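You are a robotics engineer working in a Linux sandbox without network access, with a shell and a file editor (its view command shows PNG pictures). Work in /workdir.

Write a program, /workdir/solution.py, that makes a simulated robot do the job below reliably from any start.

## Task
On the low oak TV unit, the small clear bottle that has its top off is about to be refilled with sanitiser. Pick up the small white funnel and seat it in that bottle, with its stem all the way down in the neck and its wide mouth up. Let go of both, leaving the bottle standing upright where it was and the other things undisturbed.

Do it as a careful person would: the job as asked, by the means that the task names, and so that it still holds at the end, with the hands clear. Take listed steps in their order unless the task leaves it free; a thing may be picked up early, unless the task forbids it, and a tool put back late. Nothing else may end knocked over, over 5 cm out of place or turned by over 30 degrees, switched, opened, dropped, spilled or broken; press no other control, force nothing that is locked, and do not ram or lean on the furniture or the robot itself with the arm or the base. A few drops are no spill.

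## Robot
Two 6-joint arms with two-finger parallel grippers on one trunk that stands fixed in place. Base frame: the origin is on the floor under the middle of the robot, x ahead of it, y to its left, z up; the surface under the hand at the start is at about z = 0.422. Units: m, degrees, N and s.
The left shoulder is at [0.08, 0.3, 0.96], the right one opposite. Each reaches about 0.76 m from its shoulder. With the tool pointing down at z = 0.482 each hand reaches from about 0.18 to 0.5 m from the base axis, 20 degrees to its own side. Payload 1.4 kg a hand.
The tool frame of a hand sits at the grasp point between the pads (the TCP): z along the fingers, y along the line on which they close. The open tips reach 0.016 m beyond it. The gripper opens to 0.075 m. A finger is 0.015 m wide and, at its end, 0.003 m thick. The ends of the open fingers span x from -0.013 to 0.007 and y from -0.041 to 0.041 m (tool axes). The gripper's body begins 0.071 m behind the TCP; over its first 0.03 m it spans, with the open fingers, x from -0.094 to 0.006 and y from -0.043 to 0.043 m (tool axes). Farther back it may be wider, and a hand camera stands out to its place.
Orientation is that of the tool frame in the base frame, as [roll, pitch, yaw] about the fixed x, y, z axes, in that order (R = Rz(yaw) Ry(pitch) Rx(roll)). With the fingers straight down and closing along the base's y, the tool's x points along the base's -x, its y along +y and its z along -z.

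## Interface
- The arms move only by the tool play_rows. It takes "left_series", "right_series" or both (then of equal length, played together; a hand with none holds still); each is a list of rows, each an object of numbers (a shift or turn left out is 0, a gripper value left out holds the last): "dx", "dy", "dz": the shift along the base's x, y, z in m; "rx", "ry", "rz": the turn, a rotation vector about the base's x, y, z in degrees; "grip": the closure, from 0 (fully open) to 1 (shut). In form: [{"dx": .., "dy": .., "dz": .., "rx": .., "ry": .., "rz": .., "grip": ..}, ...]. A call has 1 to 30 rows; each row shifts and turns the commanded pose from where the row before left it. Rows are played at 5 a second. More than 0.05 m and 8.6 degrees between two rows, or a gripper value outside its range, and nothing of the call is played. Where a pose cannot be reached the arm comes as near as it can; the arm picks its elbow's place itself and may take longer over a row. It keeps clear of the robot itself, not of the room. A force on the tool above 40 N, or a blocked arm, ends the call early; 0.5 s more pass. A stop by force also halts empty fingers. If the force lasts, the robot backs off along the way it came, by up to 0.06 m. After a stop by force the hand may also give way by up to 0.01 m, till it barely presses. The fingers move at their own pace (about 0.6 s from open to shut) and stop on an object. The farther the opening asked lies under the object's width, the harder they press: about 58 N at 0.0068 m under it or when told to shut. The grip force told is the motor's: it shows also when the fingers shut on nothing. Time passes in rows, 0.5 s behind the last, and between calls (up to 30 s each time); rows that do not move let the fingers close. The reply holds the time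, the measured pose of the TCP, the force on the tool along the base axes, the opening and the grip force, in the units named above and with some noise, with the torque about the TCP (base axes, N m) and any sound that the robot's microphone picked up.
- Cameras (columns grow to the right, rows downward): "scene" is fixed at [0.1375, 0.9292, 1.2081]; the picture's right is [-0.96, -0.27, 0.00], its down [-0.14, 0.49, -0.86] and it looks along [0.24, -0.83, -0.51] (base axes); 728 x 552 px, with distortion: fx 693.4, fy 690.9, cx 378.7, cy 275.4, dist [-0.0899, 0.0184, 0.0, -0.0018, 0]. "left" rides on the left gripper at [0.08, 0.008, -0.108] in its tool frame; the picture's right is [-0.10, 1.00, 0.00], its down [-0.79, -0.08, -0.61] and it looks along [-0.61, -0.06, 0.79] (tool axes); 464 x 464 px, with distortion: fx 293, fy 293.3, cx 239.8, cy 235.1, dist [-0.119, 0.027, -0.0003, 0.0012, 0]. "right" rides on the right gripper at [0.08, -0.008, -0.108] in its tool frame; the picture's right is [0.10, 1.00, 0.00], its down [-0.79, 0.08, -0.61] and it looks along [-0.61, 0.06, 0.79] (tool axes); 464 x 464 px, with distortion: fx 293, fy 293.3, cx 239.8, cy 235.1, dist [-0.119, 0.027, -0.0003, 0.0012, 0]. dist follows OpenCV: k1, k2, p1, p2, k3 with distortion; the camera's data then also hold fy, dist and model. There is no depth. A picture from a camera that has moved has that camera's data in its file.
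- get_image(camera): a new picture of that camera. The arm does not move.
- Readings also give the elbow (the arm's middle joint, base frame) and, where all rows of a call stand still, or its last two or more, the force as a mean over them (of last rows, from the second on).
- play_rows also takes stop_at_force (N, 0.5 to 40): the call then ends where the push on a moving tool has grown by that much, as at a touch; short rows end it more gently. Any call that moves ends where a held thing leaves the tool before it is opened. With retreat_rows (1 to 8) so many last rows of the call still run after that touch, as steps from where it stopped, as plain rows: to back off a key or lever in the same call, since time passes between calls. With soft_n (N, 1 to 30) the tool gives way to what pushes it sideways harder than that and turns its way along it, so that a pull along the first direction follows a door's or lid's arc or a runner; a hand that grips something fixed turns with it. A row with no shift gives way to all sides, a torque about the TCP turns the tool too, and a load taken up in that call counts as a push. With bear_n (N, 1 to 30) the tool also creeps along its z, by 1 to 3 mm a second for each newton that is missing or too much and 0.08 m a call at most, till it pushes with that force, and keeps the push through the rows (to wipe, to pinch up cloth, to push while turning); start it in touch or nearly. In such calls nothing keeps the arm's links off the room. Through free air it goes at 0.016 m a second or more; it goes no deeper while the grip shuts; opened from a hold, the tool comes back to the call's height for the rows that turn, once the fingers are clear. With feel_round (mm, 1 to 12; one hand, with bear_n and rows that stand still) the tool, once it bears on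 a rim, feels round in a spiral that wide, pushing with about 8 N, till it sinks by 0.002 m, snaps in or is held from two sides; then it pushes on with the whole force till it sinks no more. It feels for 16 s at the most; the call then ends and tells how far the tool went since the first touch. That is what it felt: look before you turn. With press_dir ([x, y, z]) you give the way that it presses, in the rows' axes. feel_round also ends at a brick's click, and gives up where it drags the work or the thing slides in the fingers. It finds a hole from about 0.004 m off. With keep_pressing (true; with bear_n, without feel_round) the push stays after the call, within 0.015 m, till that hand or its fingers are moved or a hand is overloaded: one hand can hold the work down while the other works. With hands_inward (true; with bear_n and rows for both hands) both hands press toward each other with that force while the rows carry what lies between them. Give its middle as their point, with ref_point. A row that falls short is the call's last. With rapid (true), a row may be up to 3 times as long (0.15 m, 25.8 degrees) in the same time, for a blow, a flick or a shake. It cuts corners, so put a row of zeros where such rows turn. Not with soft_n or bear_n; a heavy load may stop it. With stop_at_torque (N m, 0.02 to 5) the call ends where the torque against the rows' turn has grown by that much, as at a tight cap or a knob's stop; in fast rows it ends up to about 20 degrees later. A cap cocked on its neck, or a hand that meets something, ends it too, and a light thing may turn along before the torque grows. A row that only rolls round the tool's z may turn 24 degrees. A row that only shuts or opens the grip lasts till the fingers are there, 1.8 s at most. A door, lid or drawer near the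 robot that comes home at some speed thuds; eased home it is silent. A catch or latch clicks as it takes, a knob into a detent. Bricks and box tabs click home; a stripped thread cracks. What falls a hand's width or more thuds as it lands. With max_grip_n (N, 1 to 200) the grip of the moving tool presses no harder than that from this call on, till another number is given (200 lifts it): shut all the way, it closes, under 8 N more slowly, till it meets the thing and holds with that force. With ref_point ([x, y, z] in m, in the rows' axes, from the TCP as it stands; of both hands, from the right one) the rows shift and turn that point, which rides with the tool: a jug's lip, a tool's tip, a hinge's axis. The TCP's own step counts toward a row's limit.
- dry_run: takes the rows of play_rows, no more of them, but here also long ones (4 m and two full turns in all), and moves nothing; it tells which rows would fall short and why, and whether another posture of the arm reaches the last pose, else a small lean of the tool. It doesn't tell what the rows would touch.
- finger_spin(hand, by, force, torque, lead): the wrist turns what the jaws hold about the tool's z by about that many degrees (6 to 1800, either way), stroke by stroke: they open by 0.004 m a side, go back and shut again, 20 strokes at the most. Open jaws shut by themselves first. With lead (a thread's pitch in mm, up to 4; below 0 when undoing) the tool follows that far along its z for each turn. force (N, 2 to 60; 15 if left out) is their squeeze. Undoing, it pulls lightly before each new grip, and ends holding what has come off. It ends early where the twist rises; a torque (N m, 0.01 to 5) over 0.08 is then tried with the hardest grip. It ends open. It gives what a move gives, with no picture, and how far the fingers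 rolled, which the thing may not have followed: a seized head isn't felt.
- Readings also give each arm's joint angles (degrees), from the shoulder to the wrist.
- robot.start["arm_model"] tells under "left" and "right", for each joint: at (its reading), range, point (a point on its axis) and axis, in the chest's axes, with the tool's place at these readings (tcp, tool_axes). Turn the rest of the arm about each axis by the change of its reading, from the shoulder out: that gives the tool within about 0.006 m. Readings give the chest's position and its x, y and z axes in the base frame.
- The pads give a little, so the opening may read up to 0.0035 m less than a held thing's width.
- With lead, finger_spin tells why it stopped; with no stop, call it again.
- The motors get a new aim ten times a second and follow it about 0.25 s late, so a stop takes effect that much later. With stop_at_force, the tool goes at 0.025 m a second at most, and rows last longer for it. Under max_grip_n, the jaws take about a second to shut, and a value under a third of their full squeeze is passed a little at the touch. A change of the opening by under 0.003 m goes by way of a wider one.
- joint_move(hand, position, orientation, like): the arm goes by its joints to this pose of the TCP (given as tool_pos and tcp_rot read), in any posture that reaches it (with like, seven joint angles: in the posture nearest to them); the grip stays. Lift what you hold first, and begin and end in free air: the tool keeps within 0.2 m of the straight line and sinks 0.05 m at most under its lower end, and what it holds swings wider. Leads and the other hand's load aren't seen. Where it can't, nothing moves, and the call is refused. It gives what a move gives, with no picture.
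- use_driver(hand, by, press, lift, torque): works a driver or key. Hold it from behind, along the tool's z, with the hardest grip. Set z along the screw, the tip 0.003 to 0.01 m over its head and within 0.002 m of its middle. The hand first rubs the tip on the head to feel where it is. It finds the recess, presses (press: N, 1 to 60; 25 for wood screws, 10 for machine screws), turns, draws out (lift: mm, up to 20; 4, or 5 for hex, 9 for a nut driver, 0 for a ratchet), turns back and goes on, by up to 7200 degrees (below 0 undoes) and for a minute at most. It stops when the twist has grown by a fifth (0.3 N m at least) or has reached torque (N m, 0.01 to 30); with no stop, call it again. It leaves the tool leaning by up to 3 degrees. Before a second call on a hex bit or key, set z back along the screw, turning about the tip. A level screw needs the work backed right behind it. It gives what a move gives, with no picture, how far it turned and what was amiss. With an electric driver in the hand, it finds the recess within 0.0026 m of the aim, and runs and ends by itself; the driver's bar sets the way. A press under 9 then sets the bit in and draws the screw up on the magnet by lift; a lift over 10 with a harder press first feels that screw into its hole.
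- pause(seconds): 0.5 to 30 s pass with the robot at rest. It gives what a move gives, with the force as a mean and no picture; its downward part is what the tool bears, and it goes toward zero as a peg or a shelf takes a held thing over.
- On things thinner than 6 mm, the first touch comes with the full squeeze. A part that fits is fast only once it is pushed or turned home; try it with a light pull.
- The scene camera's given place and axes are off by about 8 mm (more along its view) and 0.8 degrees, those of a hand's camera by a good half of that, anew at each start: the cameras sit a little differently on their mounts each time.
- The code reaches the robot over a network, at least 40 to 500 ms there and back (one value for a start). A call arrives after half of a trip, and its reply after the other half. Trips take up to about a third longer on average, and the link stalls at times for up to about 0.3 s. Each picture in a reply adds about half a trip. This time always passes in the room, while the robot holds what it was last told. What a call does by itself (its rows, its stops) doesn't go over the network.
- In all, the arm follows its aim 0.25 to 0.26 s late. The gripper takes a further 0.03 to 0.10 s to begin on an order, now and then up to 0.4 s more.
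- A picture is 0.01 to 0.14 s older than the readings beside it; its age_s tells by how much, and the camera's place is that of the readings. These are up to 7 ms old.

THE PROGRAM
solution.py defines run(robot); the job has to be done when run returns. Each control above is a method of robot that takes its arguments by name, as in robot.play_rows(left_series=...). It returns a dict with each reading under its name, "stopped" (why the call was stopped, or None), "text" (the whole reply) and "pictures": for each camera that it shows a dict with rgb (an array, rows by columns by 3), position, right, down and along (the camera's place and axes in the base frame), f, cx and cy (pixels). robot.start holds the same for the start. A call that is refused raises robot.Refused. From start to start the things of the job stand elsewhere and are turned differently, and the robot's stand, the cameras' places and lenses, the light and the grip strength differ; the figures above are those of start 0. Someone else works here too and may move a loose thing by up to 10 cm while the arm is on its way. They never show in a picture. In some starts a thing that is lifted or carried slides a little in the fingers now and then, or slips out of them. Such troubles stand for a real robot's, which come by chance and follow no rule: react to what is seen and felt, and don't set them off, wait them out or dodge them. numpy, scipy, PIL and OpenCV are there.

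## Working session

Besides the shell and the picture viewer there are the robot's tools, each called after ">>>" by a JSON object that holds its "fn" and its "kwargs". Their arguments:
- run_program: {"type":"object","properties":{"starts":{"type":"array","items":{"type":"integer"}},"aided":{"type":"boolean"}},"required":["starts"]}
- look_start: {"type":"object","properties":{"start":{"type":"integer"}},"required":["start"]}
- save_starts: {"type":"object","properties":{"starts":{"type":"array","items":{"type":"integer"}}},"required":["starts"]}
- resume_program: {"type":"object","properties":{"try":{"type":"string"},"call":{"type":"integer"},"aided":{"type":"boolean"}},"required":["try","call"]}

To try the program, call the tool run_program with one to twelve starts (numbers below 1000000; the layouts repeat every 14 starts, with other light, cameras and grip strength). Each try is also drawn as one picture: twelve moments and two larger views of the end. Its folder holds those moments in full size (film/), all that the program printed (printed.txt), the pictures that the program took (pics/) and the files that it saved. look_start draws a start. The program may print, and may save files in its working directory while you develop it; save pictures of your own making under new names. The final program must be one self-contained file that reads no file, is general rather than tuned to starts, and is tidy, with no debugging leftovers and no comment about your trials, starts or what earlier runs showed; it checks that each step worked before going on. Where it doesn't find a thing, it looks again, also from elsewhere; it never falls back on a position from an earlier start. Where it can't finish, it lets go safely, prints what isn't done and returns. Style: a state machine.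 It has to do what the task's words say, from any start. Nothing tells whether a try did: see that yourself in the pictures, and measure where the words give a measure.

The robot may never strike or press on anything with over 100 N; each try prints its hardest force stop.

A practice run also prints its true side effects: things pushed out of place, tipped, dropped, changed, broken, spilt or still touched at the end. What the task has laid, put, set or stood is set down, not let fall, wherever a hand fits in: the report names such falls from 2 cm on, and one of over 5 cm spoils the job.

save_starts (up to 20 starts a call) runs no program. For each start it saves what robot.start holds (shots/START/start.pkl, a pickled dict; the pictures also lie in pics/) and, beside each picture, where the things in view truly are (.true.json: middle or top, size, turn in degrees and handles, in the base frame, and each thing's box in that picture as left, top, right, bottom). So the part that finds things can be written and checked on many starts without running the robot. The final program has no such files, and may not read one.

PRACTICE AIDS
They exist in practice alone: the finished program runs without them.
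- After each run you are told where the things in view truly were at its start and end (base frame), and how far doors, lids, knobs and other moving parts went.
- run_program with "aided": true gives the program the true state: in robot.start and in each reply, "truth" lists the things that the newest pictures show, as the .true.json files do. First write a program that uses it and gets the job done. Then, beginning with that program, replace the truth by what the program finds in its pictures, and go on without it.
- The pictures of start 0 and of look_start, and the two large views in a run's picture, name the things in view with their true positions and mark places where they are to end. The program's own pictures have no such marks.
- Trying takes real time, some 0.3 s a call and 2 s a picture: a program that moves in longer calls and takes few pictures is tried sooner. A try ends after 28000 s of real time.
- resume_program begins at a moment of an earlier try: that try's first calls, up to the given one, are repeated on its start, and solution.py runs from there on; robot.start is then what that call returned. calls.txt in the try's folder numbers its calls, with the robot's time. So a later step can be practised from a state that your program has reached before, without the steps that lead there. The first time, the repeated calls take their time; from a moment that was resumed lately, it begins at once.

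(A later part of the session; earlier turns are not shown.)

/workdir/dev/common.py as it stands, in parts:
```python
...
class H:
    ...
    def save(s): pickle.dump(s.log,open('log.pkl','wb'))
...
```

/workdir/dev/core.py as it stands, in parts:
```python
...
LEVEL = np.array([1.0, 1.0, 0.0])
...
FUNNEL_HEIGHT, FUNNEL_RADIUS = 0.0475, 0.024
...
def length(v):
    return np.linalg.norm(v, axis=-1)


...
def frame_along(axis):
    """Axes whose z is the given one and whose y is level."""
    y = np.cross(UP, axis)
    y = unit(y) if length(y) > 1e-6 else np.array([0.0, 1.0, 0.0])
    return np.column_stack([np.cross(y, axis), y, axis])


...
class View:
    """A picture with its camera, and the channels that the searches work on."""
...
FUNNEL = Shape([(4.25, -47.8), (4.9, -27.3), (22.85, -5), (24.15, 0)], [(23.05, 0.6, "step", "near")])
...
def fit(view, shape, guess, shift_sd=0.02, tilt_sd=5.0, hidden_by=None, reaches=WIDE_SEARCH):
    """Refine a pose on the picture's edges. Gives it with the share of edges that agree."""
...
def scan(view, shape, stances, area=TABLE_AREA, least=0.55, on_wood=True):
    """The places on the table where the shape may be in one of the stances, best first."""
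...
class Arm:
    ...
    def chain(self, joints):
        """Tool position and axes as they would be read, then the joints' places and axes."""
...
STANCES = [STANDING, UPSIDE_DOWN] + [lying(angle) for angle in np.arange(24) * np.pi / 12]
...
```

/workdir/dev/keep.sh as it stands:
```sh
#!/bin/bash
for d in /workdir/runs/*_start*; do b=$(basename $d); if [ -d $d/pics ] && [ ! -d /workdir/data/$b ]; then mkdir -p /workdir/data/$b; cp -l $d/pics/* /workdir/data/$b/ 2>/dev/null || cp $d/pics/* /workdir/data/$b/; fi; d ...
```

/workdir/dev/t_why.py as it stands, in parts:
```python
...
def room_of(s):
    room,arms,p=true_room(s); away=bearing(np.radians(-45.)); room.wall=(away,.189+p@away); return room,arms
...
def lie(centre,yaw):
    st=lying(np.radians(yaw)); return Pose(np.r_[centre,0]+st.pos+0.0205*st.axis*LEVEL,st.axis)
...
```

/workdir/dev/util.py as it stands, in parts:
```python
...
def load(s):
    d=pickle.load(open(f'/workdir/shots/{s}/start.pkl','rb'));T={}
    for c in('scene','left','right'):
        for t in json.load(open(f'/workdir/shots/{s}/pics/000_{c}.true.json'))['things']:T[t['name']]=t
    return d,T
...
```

>>> {"fn": "run_program", "kwargs": {"starts": [172,173,174,175,176,177,178,179,180,181,182,183], "aided": false}}

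```text
start 172: the program ran to its end; ended at 123 s after 64 calls; force stops 0; side effects: none; picture: runs/068_start172/film.png
truly, at the start (base frame, m): small funnel middle [0.589, 0.19, 0.445], turned -132.0 degrees; small white-topped spray bottle middle [0.453, -0.035, 0.467], turned -133.0 degrees; large black pump head middle [0.409, -0.158, 0.654], slid to -0.0 (shut 0.0, open 0.014); large black pump top middle [0.405, -0.163, 0.531], turned 165.0 degrees; large black-topped pump bottle middle [0.405, -0.163, 0.52], turned 165.0 degrees; small pink pump middle [0.565, -0.005, 0.533], slid to -0.0 (shut 0.0, open 0.006); pink pump top middle [0.561, -0.001, 0.474], turned -41.0 degrees; small pink-topped lotion bottle middle [0.561, -0.001, 0.467], turned -41.0 degrees; pink spray button middle [0.623, 0.057, 0.533], slid to -0.0 (shut 0.0, open 0.005); clear spray cover middle [0.623, 0.057, 0.529], turned -35.0 degrees; pink spray top middle [0.623, 0.057, 0.475], turned -35.0 degrees; small pink-topped spray bottle middle [0.623, 0.057, 0.467], turned -35.0 degrees
truly, at the end (base frame, m): small funnel middle [0.453, -0.035, 0.515], turned 173.0 degrees; small white-topped spray bottle middle [0.453, -0.035, 0.467], turned -133.0 degrees; large black pump head middle [0.409, -0.158, 0.654], slid to -0.0 (shut 0.0, open 0.014); large black pump top middle [0.405, -0.163, 0.531], turned 165.0 degrees; large black-topped pump bottle middle [0.405, -0.163, 0.52], turned 165.0 degrees
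truly, parts that move: large black pump head slides from 0 (shut) to 14 (open) mm: -0 at the start, -0 to -0 on the way, -0 at the end; small pink pump slides from 0 (shut) to 6 (open) mm: -0 at the start, -0 to -0 on the way, -0 at the end; pink spray button slides from 0 (shut) to 5 (open) mm: -0 at the start, -0 to -0 on the way, -0 at the end; white spray button slides from 0 (shut) to 5 (open) mm: -0 at the start, -0 to -0 on the way, -0 at the end
Done: the funnel is seated in the bottle.

start 173: the program ran to its end; ended at 148 s after 77 calls; force stops 0; side effects: none; picture: runs/068_start173/film.png
truly, at the start (base frame, m): small funnel middle [0.444, 0.035, 0.445], turned 91.0 degrees; small white-topped spray bottle middle [0.541, -0.094, 0.467], turned 49.0 degrees; large black pump head middle [0.373, -0.193, 0.654], slid to -0.0 (shut 0.0, open 0.014); large black pump top middle [0.37, -0.199, 0.531], turned 165.0 degrees; small pink pump middle [0.529, -0.04, 0.533], slid to -0.0 (shut 0.0, open 0.006); pink spray button middle [0.587, 0.022, 0.533], slid to -0.0 (shut 0.0, open 0.005); clear spray cover middle [0.587, 0.022, 0.529], turned -35.0 degrees; large black-topped pump bottle middle [0.37, -0.199, 0.52], turned 165.0 degrees; pink pump top middle [0.525, -0.037, 0.474], turned -41.0 degrees; pink spray top middle [0.587, 0.022, 0.475], turned -35.0 degrees; small pink-topped lotion bottle middle [0.525, -0.037, 0.467], turned -41.0 degrees; small pink-topped spray bottle middle [0.587, 0.022, 0.467], turned -35.0 degrees
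truly, at the end (base frame, m): small funnel middle [0.541, -0.094, 0.515], turned 161.0 degrees; small white-topped spray bottle middle [0.541, -0.094, 0.467], turned 49.0 degrees; large black pump head middle [0.373, -0.193, 0.654], slid to -0.0 (shut 0.0, open 0.014); large black pump top middle [0.37, -0.199, 0.531], turned 165.0 degrees; large black-topped pump bottle middle [0.37, -0.199, 0.52], turned 165.0 degrees; small pink pump middle [0.529, -0.04, 0.533], slid to -0.0 (shut 0.0, open 0.006)
truly, parts that move: large black pump head slides from 0 (shut) to 14 (open) mm: -0 at the start, -0 to -0 on the way, -0 at the end; small pink pump slides from 0 (shut) to 6 (open) mm: -0 at the start, -0 to -0 on the way, -0 at the end; pink spray button slides from 0 (shut) to 5 (open) mm: -0 at the start, -0 to -0 on the way, -0 at the end; white spray button slides from 0 (shut) to 5 (open) mm: -0 at the start, -0 to -0 on the way, -0 at the end
Done: the funnel is seated in the bottle.

start 174: the program ran to its end; ended at 125 s after 64 calls; force stops 0; side effects: none; picture: runs/068_start174/film.png
truly, at the start (base frame, m): small funnel middle [0.473, 0.064, 0.445], turned 59.0 degrees; small white-topped spray bottle middle [0.414, -0.107, 0.467], turned -81.0 degrees; large black pump head middle [0.373, -0.193, 0.654], slid to -0.0 (shut 0.0, open 0.014); large black pump top middle [0.37, -0.199, 0.531], turned 165.0 degrees; large black-topped pump bottle middle [0.37, -0.199, 0.52], turned 165.0 degrees; small pink pump middle [0.529, -0.04, 0.533], slid to -0.0 (shut 0.0, open 0.006); pink pump top middle [0.525, -0.037, 0.474], turned -41.0 degrees; small pink-topped lotion bottle middle [0.525, -0.037, 0.467], turned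 -41.0 degrees; pink spray button middle [0.587, 0.022, 0.533], slid to -0.0 (shut 0.0, open 0.005); clear spray cover middle [0.587, 0.022, 0.529], turned -35.0 degrees; pink spray top middle [0.587, 0.022, 0.475], turned -35.0 degrees; small pink-topped spray bottle middle [0.587, 0.022, 0.467], turned -35.0 degrees
truly, at the end (base frame, m): small funnel middle [0.414, -0.107, 0.515], turned -8.0 degrees; small white-topped spray bottle middle [0.414, -0.107, 0.467], turned -81.0 degrees; large black pump head middle [0.373, -0.193, 0.654], slid to -0.0 (shut 0.0, open 0.014); large black pump top middle [0.37, -0.199, 0.531], turned 165.0 degrees; large black-topped pump bottle middle [0.37, -0.199, 0.52], turned 165.0 degrees; small pink pump middle [0.529, -0.04, 0.533], slid to -0.0 (shut 0.0, open 0.006)
truly, parts that move: large black pump head slides from 0 (shut) to 14 (open) mm: -0 at the start, -0 to -0 on the way, -0 at the end; small pink pump slides from 0 (shut) to 6 (open) mm: -0 at the start, -0 to -0 on the way, -0 at the end; pink spray button slides from 0 (shut) to 5 (open) mm: -0 at the start, -0 to -0 on the way, -0 at the end; white spray button slides from 0 (shut) to 5 (open) mm: -0 at the start, -0 to -0 on the way, -0 at the end
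Done: the funnel is seated in the bottle.

start 175: the program ran to its end; ended at 418 s after 105 calls; force stops 0; side effects: funnel tipped; picture: runs/068_start175/film.png
truly, at the start (base frame, m): small funnel middle [0.602, 0.188, 0.445], turned -130.0 degrees; small white-topped spray bottle middle [0.499, 0.015, 0.467], turned -10.0 degrees; large black pump head middle [0.409, -0.158, 0.654], slid to -0.0 (shut 0.0, open 0.014); large black pump top middle [0.405, -0.163, 0.531], turned 165.0 degrees; large black-topped pump bottle middle [0.405, -0.163, 0.52], turned 165.0 degrees; small pink pump middle [0.565, -0.005, 0.533], slid to -0.0 (shut 0.0, open 0.006); pink pump top middle [0.561, -0.001, 0.474], turned -41.0 degrees; small pink-topped lotion bottle middle [0.561, -0.001, 0.467], turned -41.0 degrees; pink spray button middle [0.623, 0.057, 0.533], slid to -0.0 (shut 0.0, open 0.005); clear spray cover middle [0.623, 0.057, 0.529], turned -35.0 degrees; pink spray top middle [0.623, 0.057, 0.475], turned -35.0 degrees; small pink-topped spray bottle middle [0.623, 0.057, 0.467], turned -35.0 degrees
truly, at the end (base frame, m): small funnel middle [0.685, 0.161, 0.435], turned -133.0 degrees; small white-topped spray bottle middle [0.499, 0.015, 0.467], turned -10.0 degrees; large black pump head middle [0.409, -0.158, 0.654], slid to -0.0 (shut 0.0, open 0.014); large black pump top middle [0.405, -0.163, 0.531], turned 165.0 degrees; large black-topped pump bottle middle [0.405, -0.163, 0.52], turned 165.0 degrees
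truly, parts that move: large black pump head slides from 0 (shut) to 14 (open) mm: -0 at the start, -0 to -0 on the way, -0 at the end; small pink pump slides from 0 (shut) to 6 (open) mm: -0 at the start, -0 to -0 on the way, -0 at the end; pink spray button slides from 0 (shut) to 5 (open) mm: -0 at the start, -0 to -0 on the way, -0 at the end; white spray button slides from 0 (shut) to 5 (open) mm: -0 at the start, -0 to -0 on the way, -0 at the end
Not done: the funnel is not seated in the bottle, as no way was found to take it there.

start 176: the program ran to its end; ended at 134 s after 66 calls; force stops 0; side effects: none; picture: runs/068_start176/film.png
truly, at the start (base frame, m): small funnel middle [0.423, -0.023, 0.445], turned -144.0 degrees; small white-topped spray bottle middle [0.556, -0.091, 0.467], turned -59.0 degrees; large black pump head middle [0.373, -0.193, 0.654], slid to -0.0 (shut 0.0, open 0.014); large black pump top middle [0.37, -0.199, 0.531], turned 165.0 degrees; large black-topped pump bottle middle [0.37, -0.199, 0.52], turned 165.0 degrees; small pink pump middle [0.529, -0.04, 0.533], slid to -0.0 (shut 0.0, open 0.006); pink spray button middle [0.587, 0.022, 0.533], slid to -0.0 (shut 0.0, open 0.005); clear spray cover middle [0.587, 0.022, 0.529], turned -35.0 degrees; pink pump top middle [0.525, -0.037, 0.474], turned -41.0 degrees; pink spray top middle [0.587, 0.022, 0.475], turned -35.0 degrees; small pink-topped lotion bottle middle [0.525, -0.037, 0.467], turned -41.0 degrees; small pink-topped spray bottle middle [0.587, 0.022, 0.467], turned -35.0 degrees
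truly, at the end (base frame, m): small funnel middle [0.556, -0.091, 0.515], turned -90.0 degrees; small white-topped spray bottle middle [0.556, -0.091, 0.467], turned -59.0 degrees; large black pump head middle [0.373, -0.193, 0.654], slid to -0.0 (shut 0.0, open 0.014); large black pump top middle [0.37, -0.199, 0.531], turned 165.0 degrees; large black-topped pump bottle middle [0.37, -0.199, 0.52], turned 165.0 degrees; small pink pump middle [0.529, -0.04, 0.533], slid to -0.0 (shut 0.0, open 0.006)
truly, parts that move: large black pump head slides from 0 (shut) to 14 (open) mm: -0 at the start, -0 to -0 on the way, -0 at the end; small pink pump slides from 0 (shut) to 6 (open) mm: -0 at the start, -0 to -0 on the way, -0 at the end; pink spray button slides from 0 (shut) to 5 (open) mm: -0 at the start, -0 to -0 on the way, -0 at the end; white spray button slides from 0 (shut) to 5 (open) mm: -0 at the start, -0 to -0 on the way, -0 at the end
Done: the funnel is seated in the bottle.

start 177: the program ran to its end; ended at 125 s after 67 calls; force stops 0; side effects: none; picture: runs/068_start177/film.png
truly, at the start (base frame, m): small funnel middle [0.56, 0.16, 0.445], turned -67.0 degrees; small white-topped spray bottle middle [0.477, 0.087, 0.467], turned 123.0 degrees; large black pump head middle [0.444, -0.123, 0.654], slid to -0.0 (shut 0.0, open 0.014); large black pump top middle [0.441, -0.128, 0.531], turned 165.0 degrees; large black-topped pump bottle middle [0.441, -0.128, 0.52], turned 165.0 degrees; small pink pump middle [0.6, 0.031, 0.533], slid to -0.0 (shut 0.0, open 0.006); pink pump top middle [0.596, 0.034, 0.474], turned -41.0 degrees; small pink-topped lotion bottle middle [0.596, 0.034, 0.467], turned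 -41.0 degrees; pink spray button middle [0.658, 0.092, 0.533], slid to -0.0 (shut 0.0, open 0.005); clear spray cover middle [0.658, 0.092, 0.529], turned -35.0 degrees; pink spray top middle [0.658, 0.092, 0.475], turned -35.0 degrees
truly, at the end (base frame, m): small funnel middle [0.477, 0.087, 0.515], turned -45.0 degrees; small white-topped spray bottle middle [0.477, 0.087, 0.467], turned 123.0 degrees; large black pump head middle [0.444, -0.123, 0.654], slid to -0.0 (shut 0.0, open 0.014); large black pump top middle [0.441, -0.128, 0.531], turned 165.0 degrees; large black-topped pump bottle middle [0.441, -0.128, 0.52], turned 165.0 degrees
truly, parts that move: large black pump head slides from 0 (shut) to 14 (open) mm: -0 at the start, -0 to -0 on the way, -0 at the end; small pink pump slides from 0 (shut) to 6 (open) mm: -0 at the start, -0 to -0 on the way, -0 at the end; pink spray button slides from 0 (shut) to 5 (open) mm: -0 at the start, -0 to -0 on the way, -0 at the end; white spray button slides from 0 (shut) to 5 (open) mm: -0 at the start, -0 to -0 on the way, -0 at the end
Done: the funnel is seated in the bottle.

start 178: the program ran to its end; ended at 206 s after 86 calls; force stops 0; side effects: none; picture: runs/068_start178/film.png
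truly, at the start (base frame, m): small funnel middle [0.545, 0.07, 0.445], turned 173.0 degrees; small white-topped spray bottle middle [0.452, -0.163, 0.467], turned 140.0 degrees; large black pump head middle [0.409, -0.229, 0.654], slid to -0.0 (shut 0.0, open 0.014); large black pump top middle [0.405, -0.234, 0.531], turned 165.0 degrees; large black-topped pump bottle middle [0.405, -0.234, 0.52], turned 165.0 degrees; small pink pump middle [0.565, -0.075, 0.533], slid to -0.0 (shut 0.0, open 0.006); pink pump top middle [0.561, -0.072, 0.474], turned -41.0 degrees; pink spray button middle [0.623, -0.014, 0.533], slid to -0.0 (shut 0.0, open 0.005); clear spray cover middle [0.623, -0.014, 0.529], turned -35.0 degrees; small pink-topped lotion bottle middle [0.561, -0.072, 0.467], turned -41.0 degrees; pink spray top middle [0.623, -0.014, 0.475], turned -35.0 degrees; small pink-topped spray bottle middle [0.623, -0.014, 0.467], turned -35.0 degrees
truly, at the end (base frame, m): small funnel middle [0.452, -0.164, 0.515], turned 157.0 degrees; small white-topped spray bottle middle [0.452, -0.164, 0.467], turned 140.0 degrees; large black pump head middle [0.409, -0.229, 0.654], slid to -0.0 (shut 0.0, open 0.014); large black pump top middle [0.405, -0.234, 0.531], turned 165.0 degrees; large black-topped pump bottle middle [0.405, -0.234, 0.52], turned 165.0 degrees; small pink pump middle [0.565, -0.075, 0.533], slid to -0.0 (shut 0.0, open 0.006)
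truly, parts that move: large black pump head slides from 0 (shut) to 14 (open) mm: -0 at the start, -0 to -0 on the way, -0 at the end; small pink pump slides from 0 (shut) to 6 (open) mm: -0 at the start, -0 to -0 on the way, -0 at the end; pink spray button slides from 0 (shut) to 5 (open) mm: -0 at the start, -0 to -0 on the way, -0 at the end; white spray button slides from 0 (shut) to 5 (open) mm: -0 at the start, -0 to -0 on the way, -0 at the end
Done: the funnel is seated in the bottle.

start 179: the program ran to its end; ended at 273 s after 94 calls; force stops 0; side effects: none; picture: runs/068_start179/film.png
truly, at the start (base frame, m): small funnel middle [0.426, 0.028, 0.445], turned -70.0 degrees; small white-topped spray bottle middle [0.626, -0.129, 0.467], turned -176.0 degrees; large black pump head middle [0.409, -0.158, 0.654], slid to -0.0 (shut 0.0, open 0.014); large black pump top middle [0.405, -0.163, 0.531], turned 165.0 degrees; large black-topped pump bottle middle [0.405, -0.163, 0.52], turned 165.0 degrees; small pink pump middle [0.565, -0.005, 0.533], slid to -0.0 (shut 0.0, open 0.006); pink pump top middle [0.561, -0.001, 0.474], turned -41.0 degrees; pink spray button middle [0.623, 0.057, 0.533], slid to -0.0 (shut 0.0, open 0.005); clear spray cover middle [0.623, 0.057, 0.529], turned -35.0 degrees; pink spray top middle [0.623, 0.057, 0.475], turned -35.0 degrees; small pink-topped lotion bottle middle [0.561, -0.001, 0.467], turned -41.0 degrees; small pink-topped spray bottle middle [0.623, 0.057, 0.467], turned -35.0 degrees
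truly, at the end (base frame, m): small funnel middle [0.626, -0.129, 0.515], turned -106.0 degrees; small white-topped spray bottle middle [0.626, -0.129, 0.467], turned -176.0 degrees; large black pump head middle [0.409, -0.158, 0.654], slid to -0.0 (shut 0.0, open 0.014); large black pump top middle [0.405, -0.163, 0.531], turned 165.0 degrees; large black-topped pump bottle middle [0.405, -0.163, 0.52], turned 165.0 degrees
truly, parts that move: large black pump head slides from 0 (shut) to 14 (open) mm: -0 at the start, -0 to -0 on the way, -0 at the end; small pink pump slides from 0 (shut) to 6 (open) mm: -0 at the start, -0 to -0 on the way, -0 at the end; pink spray button slides from 0 (shut) to 5 (open) mm: -0 at the start, -0 to -0 on the way, -0 at the end; white spray button slides from 0 (shut) to 5 (open) mm: -0 at the start, -0 to -0 on the way, -0 at the end
Done: the funnel is seated in the bottle.

start 180: the program ran to its end; ended at 122 s after 59 calls; force stops 0; side effects: none; picture: runs/068_start180/film.png
truly, at the start (base frame, m): small funnel middle [0.412, 0.025, 0.445], turned 106.0 degrees; small white-topped spray bottle middle [0.33, -0.032, 0.467], turned -47.0 degrees; large black pump head middle [0.373, -0.193, 0.654], slid to -0.0 (shut 0.0, open 0.014); large black pump top middle [0.37, -0.199, 0.531], turned 165.0 degrees; large black-topped pump bottle middle [0.37, -0.199, 0.52], turned 165.0 degrees; small pink pump middle [0.529, -0.04, 0.533], slid to -0.0 (shut 0.0, open 0.006); pink pump top middle [0.525, -0.037, 0.474], turned -41.0 degrees; pink spray button middle [0.587, 0.022, 0.533], slid to -0.0 (shut 0.0, open 0.005); clear spray cover middle [0.587, 0.022, 0.529], turned -35.0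 degrees; small pink-topped lotion bottle middle [0.525, -0.037, 0.467], turned -41.0 degrees; pink spray top middle [0.587, 0.022, 0.475], turned -35.0 degrees; small pink-topped spray bottle middle [0.587, 0.022, 0.467], turned -35.0 degrees; white spray button middle [0.69, 0.056, 0.432], slid to -0.0 (shut 0.0, open 0.005); clear spray cover middle [0.693, 0.054, 0.432], turned -135.0 degrees
truly, at the end (base frame, m): small funnel middle [0.33, -0.032, 0.515], turned 144.0 degrees; small white-topped spray bottle middle [0.33, -0.032, 0.467], turned -47.0 degrees; large black pump head middle [0.373, -0.193, 0.654], slid to -0.0 (shut 0.0, open 0.014); large black pump top middle [0.37, -0.199, 0.531], turned 165.0 degrees; large black-topped pump bottle middle [0.37, -0.199, 0.52], turned 165.0 degrees; small pink pump middle [0.529, -0.04, 0.533], slid to -0.0 (shut 0.0, open 0.006)
truly, parts that move: large black pump head slides from 0 (shut) to 14 (open) mm: -0 at the start, -0 to -0 on the way, -0 at the end; small pink pump slides from 0 (shut) to 6 (open) mm: -0 at the start, -0 to -0 on the way, -0 at the end; pink spray button slides from 0 (shut) to 5 (open) mm: -0 at the start, -0 to -0 on the way, -0 at the end; white spray button slides from 0 (shut) to 5 (open) mm: -0 at the start, -0 to -0 on the way, -0 at the end
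Done: the funnel is seated in the bottle.

start 181: the program ran to its end; ended at 137 s after 69 calls; force stops 0; side effects: none; picture: runs/068_start181/film.png
truly, at the start (base frame, m): small funnel middle [0.504, 0.022, 0.445], turned 142.0 degrees; small white-topped spray bottle middle [0.639, -0.097, 0.467], turned -24.0 degrees; large black pump head middle [0.444, -0.193, 0.654], slid to -0.0 (shut 0.0, open 0.014); large black pump top middle [0.441, -0.199, 0.531], turned 165.0 degrees; large black-topped pump bottle middle [0.441, -0.199, 0.52], turned 165.0 degrees; small pink pump middle [0.6, -0.04, 0.533], slid to -0.0 (shut 0.0, open 0.006); pink pump top middle [0.596, -0.037, 0.474], turned -41.0 degrees; pink spray button middle [0.658, 0.022, 0.533], slid to -0.0 (shut 0.0, open 0.005); clear spray cover middle [0.658, 0.022, 0.529], turned -35.0 degrees; pink spray top middle [0.658, 0.022, 0.475], turned -35.0 degrees; small pink-topped lotion bottle middle [0.596, -0.037, 0.467], turned -41.0 degrees; small pink-topped spray bottle middle [0.658, 0.022, 0.467], turned -35.0 degrees
truly, at the end (base frame, m): small funnel middle [0.639, -0.097, 0.515], turned 101.0 degrees; small white-topped spray bottle middle [0.639, -0.097, 0.467], turned -25.0 degrees; large black pump head middle [0.444, -0.193, 0.654], slid to -0.0 (shut 0.0, open 0.014); large black pump top middle [0.441, -0.199, 0.531], turned 165.0 degrees; large black-topped pump bottle middle [0.441, -0.199, 0.52], turned 165.0 degrees
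truly, parts that move: large black pump head slides from 0 (shut) to 14 (open) mm: -0 at the start, -0 to -0 on the way, -0 at the end; small pink pump slides from 0 (shut) to 6 (open) mm: -0 at the start, -0 to -0 on the way, -0 at the end; pink spray button slides from 0 (shut) to 5 (open) mm: -0 at the start, -0 to -0 on the way, -0 at the end; white spray button slides from 0 (shut) to 5 (open) mm: -0 at the start, -0 to -0 on the way, -0 at the end
Done: the funnel is seated in the bottle.

start 182: the program ran to its end; ended at 137 s after 70 calls; force stops 0; side effects: none; picture: runs/068_start182/film.png
truly, at the start (base frame, m): small funnel middle [0.536, 0.137, 0.445], turned -7.0 degrees; small white-topped spray bottle middle [0.486, -0.017, 0.467], turned -60.0 degrees; large black pump head middle [0.409, -0.158, 0.654], slid to -0.0 (shut 0.0, open 0.014); large black pump top middle [0.405, -0.163, 0.531], turned 165.0 degrees; large black-topped pump bottle middle [0.405, -0.163, 0.52], turned 165.0 degrees; small pink pump middle [0.565, -0.005, 0.533], slid to -0.0 (shut 0.0, open 0.006); pink pump top middle [0.561, -0.001, 0.474], turned -41.0 degrees; small pink-topped lotion bottle middle [0.561, -0.001, 0.467], turned -41.0 degrees; pink spray button middle [0.623, 0.057, 0.533], slid to -0.0 (shut 0.0, open 0.005); clear spray cover middle [0.623, 0.057, 0.529], turned -35.0 degrees; pink spray top middle [0.623, 0.057, 0.475], turned -35.0 degrees; small pink-topped spray bottle middle [0.623, 0.057, 0.467], turned -35.0 degrees
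truly, at the end (base frame, m): small funnel middle [0.486, -0.017, 0.515], turned 0.0 degrees; small white-topped spray bottle middle [0.487, -0.017, 0.467], turned -60.0 degrees; large black pump head middle [0.409, -0.158, 0.654], slid to -0.0 (shut 0.0, open 0.014); large black pump top middle [0.405, -0.163, 0.531], turned 165.0 degrees; large black-topped pump bottle middle [0.405, -0.163, 0.52], turned 165.0 degrees
truly, parts that move: large black pump head slides from 0 (shut) to 14 (open) mm: -0 at the start, -0 to -0 on the way, -0 at the end; small pink pump slides from 0 (shut) to 6 (open) mm: -0 at the start, -0 to -0 on the way, -0 at the end; pink spray button slides from 0 (shut) to 5 (open) mm: -0 at the start, -0 to -0 on the way, -0 at the end; white spray button slides from 0 (shut) to 5 (open) mm: -0 at the start, -0 to -0 on the way, -0 at the end
Done: the funnel is seated in the bottle.

start 183: the program ran to its end; ended at 160 s after 88 calls; force stops 0; side effects: none; picture: runs/068_start183/film.png
truly, at the start (base frame, m): small funnel middle [0.474, 0.052, 0.445], turned 33.0 degrees; small white-topped spray bottle middle [0.354, -0.067, 0.467], turned 18.0 degrees; large black pump head middle [0.409, -0.158, 0.654], slid to -0.0 (shut 0.0, open 0.014); large black pump top middle [0.405, -0.163, 0.531], turned 165.0 degrees; large black-topped pump bottle middle [0.405, -0.163, 0.52], turned 165.0 degrees; small pink pump middle [0.565, -0.005, 0.533], slid to -0.0 (shut 0.0, open 0.006); pink pump top middle [0.561, -0.001, 0.474], turned -41.0 degrees; pink spray button middle [0.623, 0.057, 0.533], slid to -0.0 (shut 0.0, open 0.005); clear spray cover middle [0.623, 0.057, 0.529], turned -35.0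 degrees; pink spray top middle [0.623, 0.057, 0.475], turned -35.0 degrees; small pink-topped lotion bottle middle [0.561, -0.001, 0.467], turned -41.0 degrees; small pink-topped spray bottle middle [0.623, 0.057, 0.467], turned -35.0 degrees
truly, at the end (base frame, m): small funnel middle [0.354, -0.067, 0.515], turned 9.0 degrees; small white-topped spray bottle middle [0.354, -0.068, 0.467], turned 17.0 degrees; large black pump head middle [0.409, -0.158, 0.654], slid to -0.0 (shut 0.0, open 0.014); large black pump top middle [0.405, -0.163, 0.531], turned 165.0 degrees; large black-topped pump bottle middle [0.405, -0.163, 0.52], turned 165.0 degrees
truly, parts that move: large black pump head slides from 0 (shut) to 14 (open) mm: -0 at the start, -0 to -0 on the way, -0 at the end; small pink pump slides from 0 (shut) to 6 (open) mm: -0 at the start, -0 to -0 on the way, -0 at the end; pink spray button slides from 0 (shut) to 5 (open) mm: -0 at the start, -0 to -0 on the way, -0 at the end; white spray button slides from 0 (shut) to 5 (open) mm: -0 at the start, -0 to -0 on the way, -0 at the end
Done: the funnel is seated in the bottle.
```

View /workdir/runs/068_start175/film.png

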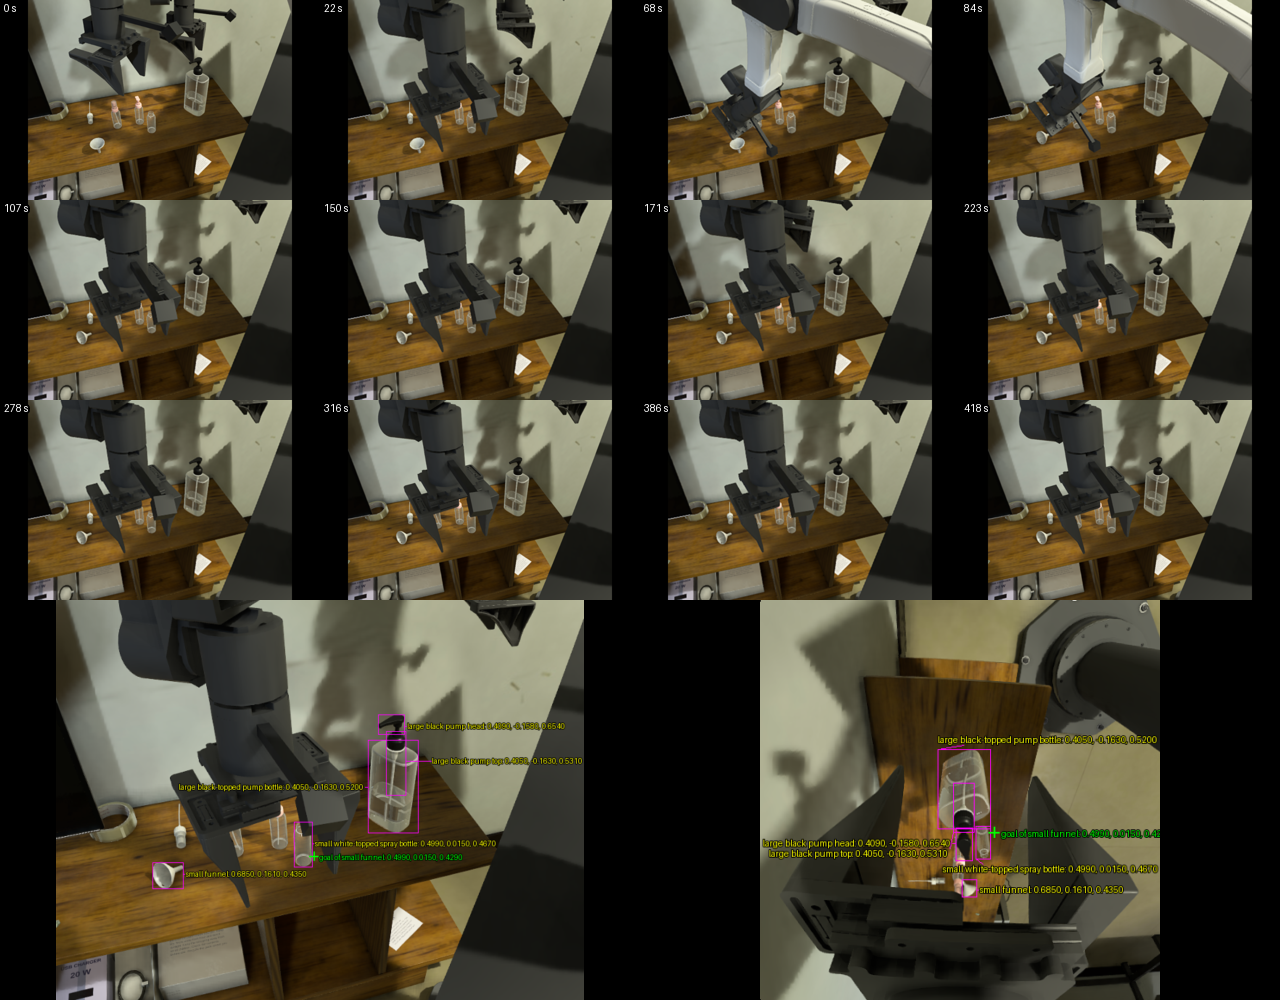

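```bash
cd /workdir; bash dev/keep.sh; awk '{printf "%s:%s:%s ",$1,$2,substr($4,1,1)}' runs/068_start175/calls.txt; echo; ls runs/068_start175/pics | grep png | tr '\n' ' '; cat dev/t_rake.py | head -50; cat dev/t_far.py | head -30
```

```text
1:0.9:j 2:3.6:p 3:4.0:g 4:5.8:j 5:9.7:p 6:10.1:g 7:14.1:p 8:14.5:g 9:18.9:p 10:22.2:p 11:22.6:g 12:26.6:p 13:26.9:g 14:62.2:p 15:62.6:g 16:65.7:p 17:68.4:p 18:69.9:p 19:70.3:g 20:73.5:p 21:73.8:g 22:76.3:p 23:78.5:p 24:82.1:p 25:83.9:p 26:88.4:p 27:88.8:g 28:90.8:p 29:91.2:g 30:95.3:p 31:95.6:g 32:99.8:p 33:103.1:p 34:103.5:g 35:107.4:p 36:107.8:g 37:139.4:p 38:139.8:g 39:141.7:p 40:142.0:g 41:145.9:p 42:146.3:g 43:150.3:p 44:153.6:p 45:154.1:g 46:157.9:p 47:162.0:p 48:162.3:g 49:166.9:p 50:171.3:p 51:171.7:g 52:176.7:p 53:177.0:g 54:208.7:p 55:209.1:g 56:210.9:p 57:211.2:g 58:215.2:p 59:215.6:g 60:219.5:p 61:222.9:p 62:223.3:g 63:227.1:p 64:231.2:p 65:231.6:g 66:236.1:p 67:240.8:p 68:241.2:g 69:246.2:p 70:246.6:g 71:278.2:p 72:278.6:g 73:280.4:p 74:280.8:g 75:284.8:p 76:285.2:g 77:289.2:p 78:292.6:p 79:292.9:g 80:296.7:p 81:300.8:p 82:301.2:g 83:305.7:p 84:310.4:p 85:310.8:g 86:315.9:p 87:316.3:g 88:347.9:p 89:348.4:g 90:350.2:p 91:350.6:g 92:354.4:p 93:354.8:g 94:358.9:p 95:362.1:p 96:362.5:g 97:366.4:p 98:370.5:p 99:370.9:g 100:375.4:p 101:380.1:p 102:380.5:g 103:385.7:p 104:386.1:g 105:417.8:p 
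000_left.png 000_right.png 000_scene.png 003_left.png 007_right.png 010_left.png 014_right.png 016_scene.png 019_left.png 024_left.png 027_left.png 035_left.png 038_right.png 040_left.png 044_right.png 047_scene.png 050_left.png 052_right.png 054_left.png 058_right.png 062_left.png 066_right.png 068_scene.png 071_left.png 073_right.png 075_left.png 079_right.png 082_left.png 086_right.png 088_scene.png 091_left.png 093_right.png 095_left.png 098_right.png 102_left.png 106_right.png 108_scene.png 111_left.png 113_right.png 115_left.png 118_right.png 122_left.png 125_right.png 128_scene.png from t_why import *
import core
core.trace=lambda tag,**k: tag=='rake' and print('    ',*[(a,np.round(b*1000).astype(int).tolist() if isinstance(b,np.ndarray) else float(b)) for a,b in k.items()],end='')
for s,c,yaw in((2,[.625,.123],-105),(2,[.624,.132],-77),(9,[.634,.186],-91),(2,[.615,.14],-20),(2,[.624,.14],70)):
    room,arms=room_of(s); room.funnel=lie(c,yaw); print(s,c,yaw)
    for te in (0,-.007,-.012,-.016):
        for a in arms:a.table_error=te
        t=time.time(); l=plan_rake(room,arms[0]); print('  te',te,bool(l))
from t_why import *
import json
from PIL import Image
def pic(path):
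    d=json.load(open(path+'.json')); d['rgb']=np.array(Image.open(path+'.png').convert('RGB')); return d
for run,c in(('028_start107',(.646,.205)),('028_start108',(.632,.097))):
    import glob
    for f in sorted(glob.glob(f'/workdir/runs/{run}/pics/*.png'))[-8:]:
        v=View(pic(f[:-4])); r=scan(v,FUNNEL,STANCES)
        if r:
            p,a=fit(v,FUNNEL,r[0][1]); print(run,f.split('/')[-1],'%.2f %.2f'%(r[0][0],a),(p.pos*1000).round(),'yaw %.0f'%np.degrees(np.arctan2(p.axis[1],p.axis[0])))
np.set_printoptions(precision=4,suppress=True)
room,arms=room_of(9); a=arms[0]; print(a.links,a.wrist,a.base)
```

```bash
cd /workdir; python3 - <<'E'
from PIL import Image, ImageDraw
import json
names='019 024 027 040'.split()
m=Image.new('RGB',(464*4,464))
for i,n in enumerate(names):
    im=Image.open(f'runs/068_start175/pics/{n}_left.png').convert('RGB')
    ImageDraw.Draw(im).text((4,4),n,fill=(255,255,0))
    m.paste(im,(i*464,0))
    j=json.load(open(f'runs/068_start175/pics/{n}_left.json')); print(n,j['position'],j.get('along'))
m.save('/tmp/m.png')
E
cat dev/t_why.py | head -40
```

```text
019 [0.4416, 0.2244, 0.5642] [0.9708, -0.2223, -0.0905]
024 [0.4451, 0.2325, 0.5705] [0.9424, -0.2933, -0.1612]
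027 [0.454, 0.2344, 0.5368] [0.9394, -0.2939, -0.1761]
040 [0.3372, 0.1454, 0.8756] [0.6196, -0.3451, -0.705]
from t_opts import *
def room_of(s):
    room,arms,p=true_room(s); away=bearing(np.radians(-45.)); room.wall=(away,.189+p@away); return room,arms
def why(room,arm,grips,target,spins=SPINS):
    frames = np.array([frame_along(grip.hold.axis).T for grip in grips])
    rots = frame_along(target.axis) @ turn(spins[:, None] * UP) @ frames[:, None]
    pos = target.pos - np.einsum("gsij,gj->gsi", rots, [grip.hold.pos for grip in grips])
    openings = np.array([[grip.opening] for grip in grips]); upward = rots[..., 2, :]
    fingers = (upward * [1, 0, 1]) @ FINGER_FRAME.T - np.abs(upward[..., 1:2]) * (FINGER_FRAME[:, 1] + openings[..., None] / 2)
    body = upward @ HAND_BALLS[:, :3].T - HAND_BALLS[:, 3] - 0.008
    over = pos[..., 2] + np.minimum(fingers.min(axis=-1), body.min(axis=-1)) - TABLE_Z
    G,S=np.nonzero((over>-.004)&(upward[...,2]<-.1)); p,r=pos[G,S],rots[G,S]
    q,sp=arm.solve(p,r); qb,spb=arm.solve(p+STAND_OFF*way_out(r),r)
    lim=lambda q:np.degrees(np.minimum(q-arm.limits[0],arm.limits[1]-q))
    gap=room.clearance(*arm.balls(q,openings[G,0])); gb=room.clearance(*arm.balls(qb,OPEN_GAP))
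    v=np.column_stack([-over[G,S]*1000,(r[:,2,2]+.3)*50,(0.004-sp)*1000,(0.004-spb)*1000,4.5-lim(q).min(1),4.5-lim(qb).min(1),(0.008-gap)*1000,(0.003-gb)*1000])
    tot=np.maximum(v,0).sum(1)
    for k in np.argsort(tot)[:6]: print(arm.name[0],name(grips[G[k]]),round(np.degrees(spins[S[k]])),'tot %.1f'%tot[k],dict((n,round(x,1)) for n,x in zip('table down spare spareb lim limb gap gapb'.split(),v[k].tolist()) if x>0),np.degrees(q[k]).round())
def lie(centre,yaw):
    st=lying(np.radians(yaw)); return Pose(np.r_[centre,0]+st.pos+0.0205*st.axis*LEVEL,st.axis)
if __name__=='__main__':
  for s,c,yaw in((10,[.536,-.022],82),(9,[.634,.186],-91)):
    room,arms=room_of(s); print(s,np.degrees(arms[0].limits).round())
    for a in arms: why(room,a,GRIPS,lie(c,yaw))
```

View /tmp/m.png

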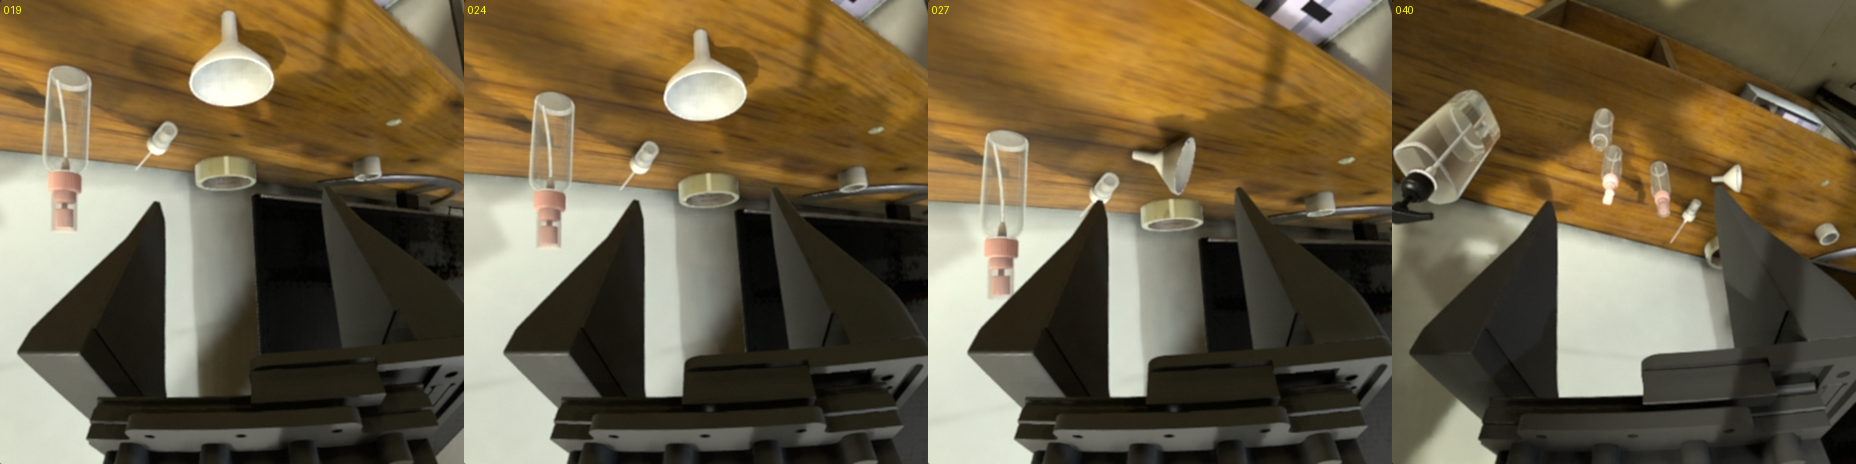

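```bash
cd /workdir/dev; cat > t_175.py <<'E'
from t_why import *
import json
from PIL import Image
from scipy.optimize import minimize
def pic(path):
    d=json.load(open(path+'.json')); d['rgb']=np.array(Image.open(path+'.png').convert('RGB')); return d
for n in('047_scene','128_scene'):
    v=View(pic('/workdir/runs/068_start175/pics/'+n)); r=scan(v,FUNNEL,STANCES); p,a=fit(v,FUNNEL,r[0][1]); print(n,a,p.pos*1000,np.degrees(np.arctan2(p.axis[1],p.axis[0])))
yaw=np.degrees(np.arctan2(p.axis[1],p.axis[0]))
room,arms=room_of(175%14); a=arms[0]
print(a.links*1000,a.wrist*1000,a.base*1000,np.degrees(a.limits))
F=lie([.685,.161],yaw); room.funnel=F; print(F.pos*1000)
fr=frame_along(F.axis); t=np.linspace(0,2*np.pi,72); rim=F.pos+FUNNEL_RADIUS*(np.outer(np.cos(t),fr[:,0])+np.outer(np.sin(t),fr[:,1]))
# farthest horizontal reach of a fingertip at each height
rng=np.random.default_rng(0)
def tip(q,gap):
    pos,rot,_,_=a.chain(q); return pos+rot@np.array([0.007,gap/2,0.016])
for gap in (0.075,0.0):
  for z in(.43,.445,.46,.466):
    best=0
    for k in range(6):
        q0=np.r_[0,np.radians([95,20,20,0,0])+rng.normal(0,.3,5)*[0,1,1,1,4]]
        r=minimize(lambda q:-length((tip(q,gap)-a.base)*LEVEL),q0,bounds=list(zip(*a.limits)),constraints=dict(type='eq',fun=lambda q:tip(q,gap)[2]-z))
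        if r.success and -r.fun>best: best,q=-r.fun,r.x
    print(gap,z,round(best,4),np.degrees(q).round())
d=length((rim-a.base)*LEVEL)
for k in range(0,72,6): print(rim[k]*1000,round(d[k],4))
E
python3 t_175.py
```

```text
047_scene 1.0 [700.8 197.6 441.4] 88.38517002942041
128_scene 1.0 [700.8 197.6 441.3] 88.38158794630715
[ 20.  264.  252.3  74. ] [ -44.1    0.1 -166.3] [ 59.9 300.  960.1] [[-173.   -88.   -11.8  -74.2  -88.  -118. ]
 [ 148.   118.   161.2  101.8   88.   118. ]]
[685.5 179.9 444.2]
0.075 0.43 0.5766 [ -0. 118.  23.  -0. -19.  54.]
0.075 0.445 0.5946 [ -0. 118.  21.   0. -19.  54.]
0.075 0.46 0.6111 [ -0. 118.  18.  -0. -19.  54.]
0.075 0.466 0.6173 [  0. 118.  18.  -0. -19.  54.]
0.0 0.43 0.5707 [ -0. 118.  24.   0.  16. -90.]
0.0 0.445 0.589 [  0. 118.  21.  -0. -16.  90.]
0.0 0.46 0.6057 [ -0. 118.  19.   0.  16. -90.]
0.0 0.466 0.612 [  0. 118.  18.  -0.  16. -90.]
[685.8 189.1 422. ] 0.6356
[673.6 188.2 425.1] 0.6238
[664.7 185.  433.4] 0.6156
[661.5 180.4 444.7] 0.6134
[665.  175.7 455.8] 0.6177
[674.1 172.1 463.7] 0.6274
[686.3 170.7 466.3] 0.6396
[698.4 171.8 462.8] 0.6512
[706.9 175.2 454.1] 0.6589
[709.5 179.9 442.7] 0.6606
[705.5 184.5 431.7] 0.6559
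[696.  188.  424.1] 0.6459
```

```bash
cd /workdir/dev; cat ends.py; python3 ends.py 068; cd ..; cmp solution.py dev/old/final_v7.py && echo same; grep -l slipped runs/068_*/printed.txt
```

```text
import sys,glob,json,cv2,numpy as np
sys.path.insert(0,'/workdir/dev')
from t_cap import view_of,TR
from core import *
ims=[]
for d in sorted(glob.glob(f'/workdir/data/{sys.argv[1]}_start*')):
    s=int(d.split('start')[1]); f=sorted(glob.glob(d+'/*.png'),key=lambda f:int(f.split('/')[-1].split('_')[0]))[-1]; v=view_of(f)
    p=at_height(TR[s%14]['open'],.49); c=v.project(p); h=.085/v.pixel_size(p); k=-130/h
    im=cv2.warpAffine(cv2.imread(f),np.array([[k,0,130-k*c[0]],[0,k,130-k*c[1]]]),(260,260),flags=cv2.INTER_CUBIC); cv2.putText(im,str(s),(3,16),0,.55,(0,255,255),2); ims.append(im)
cv2.imwrite('/tmp/m.png',np.vstack([np.hstack(ims[i:i+6]) for i in range(0,12,6)]))
same
```

View /tmp/m.png

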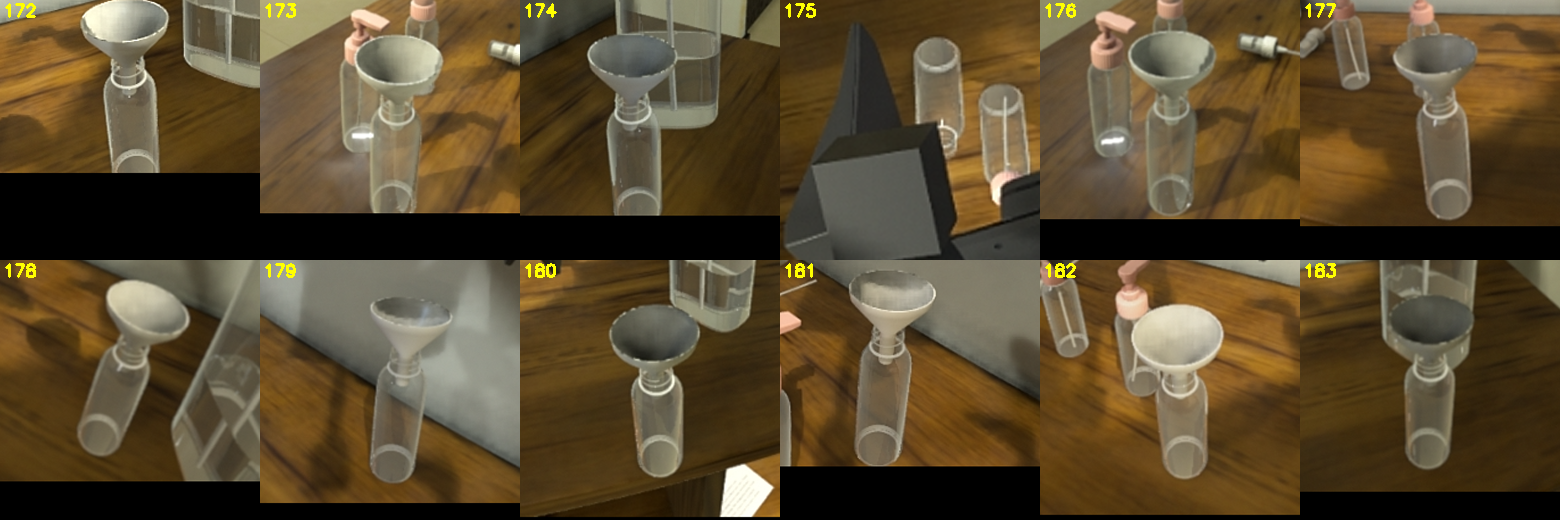

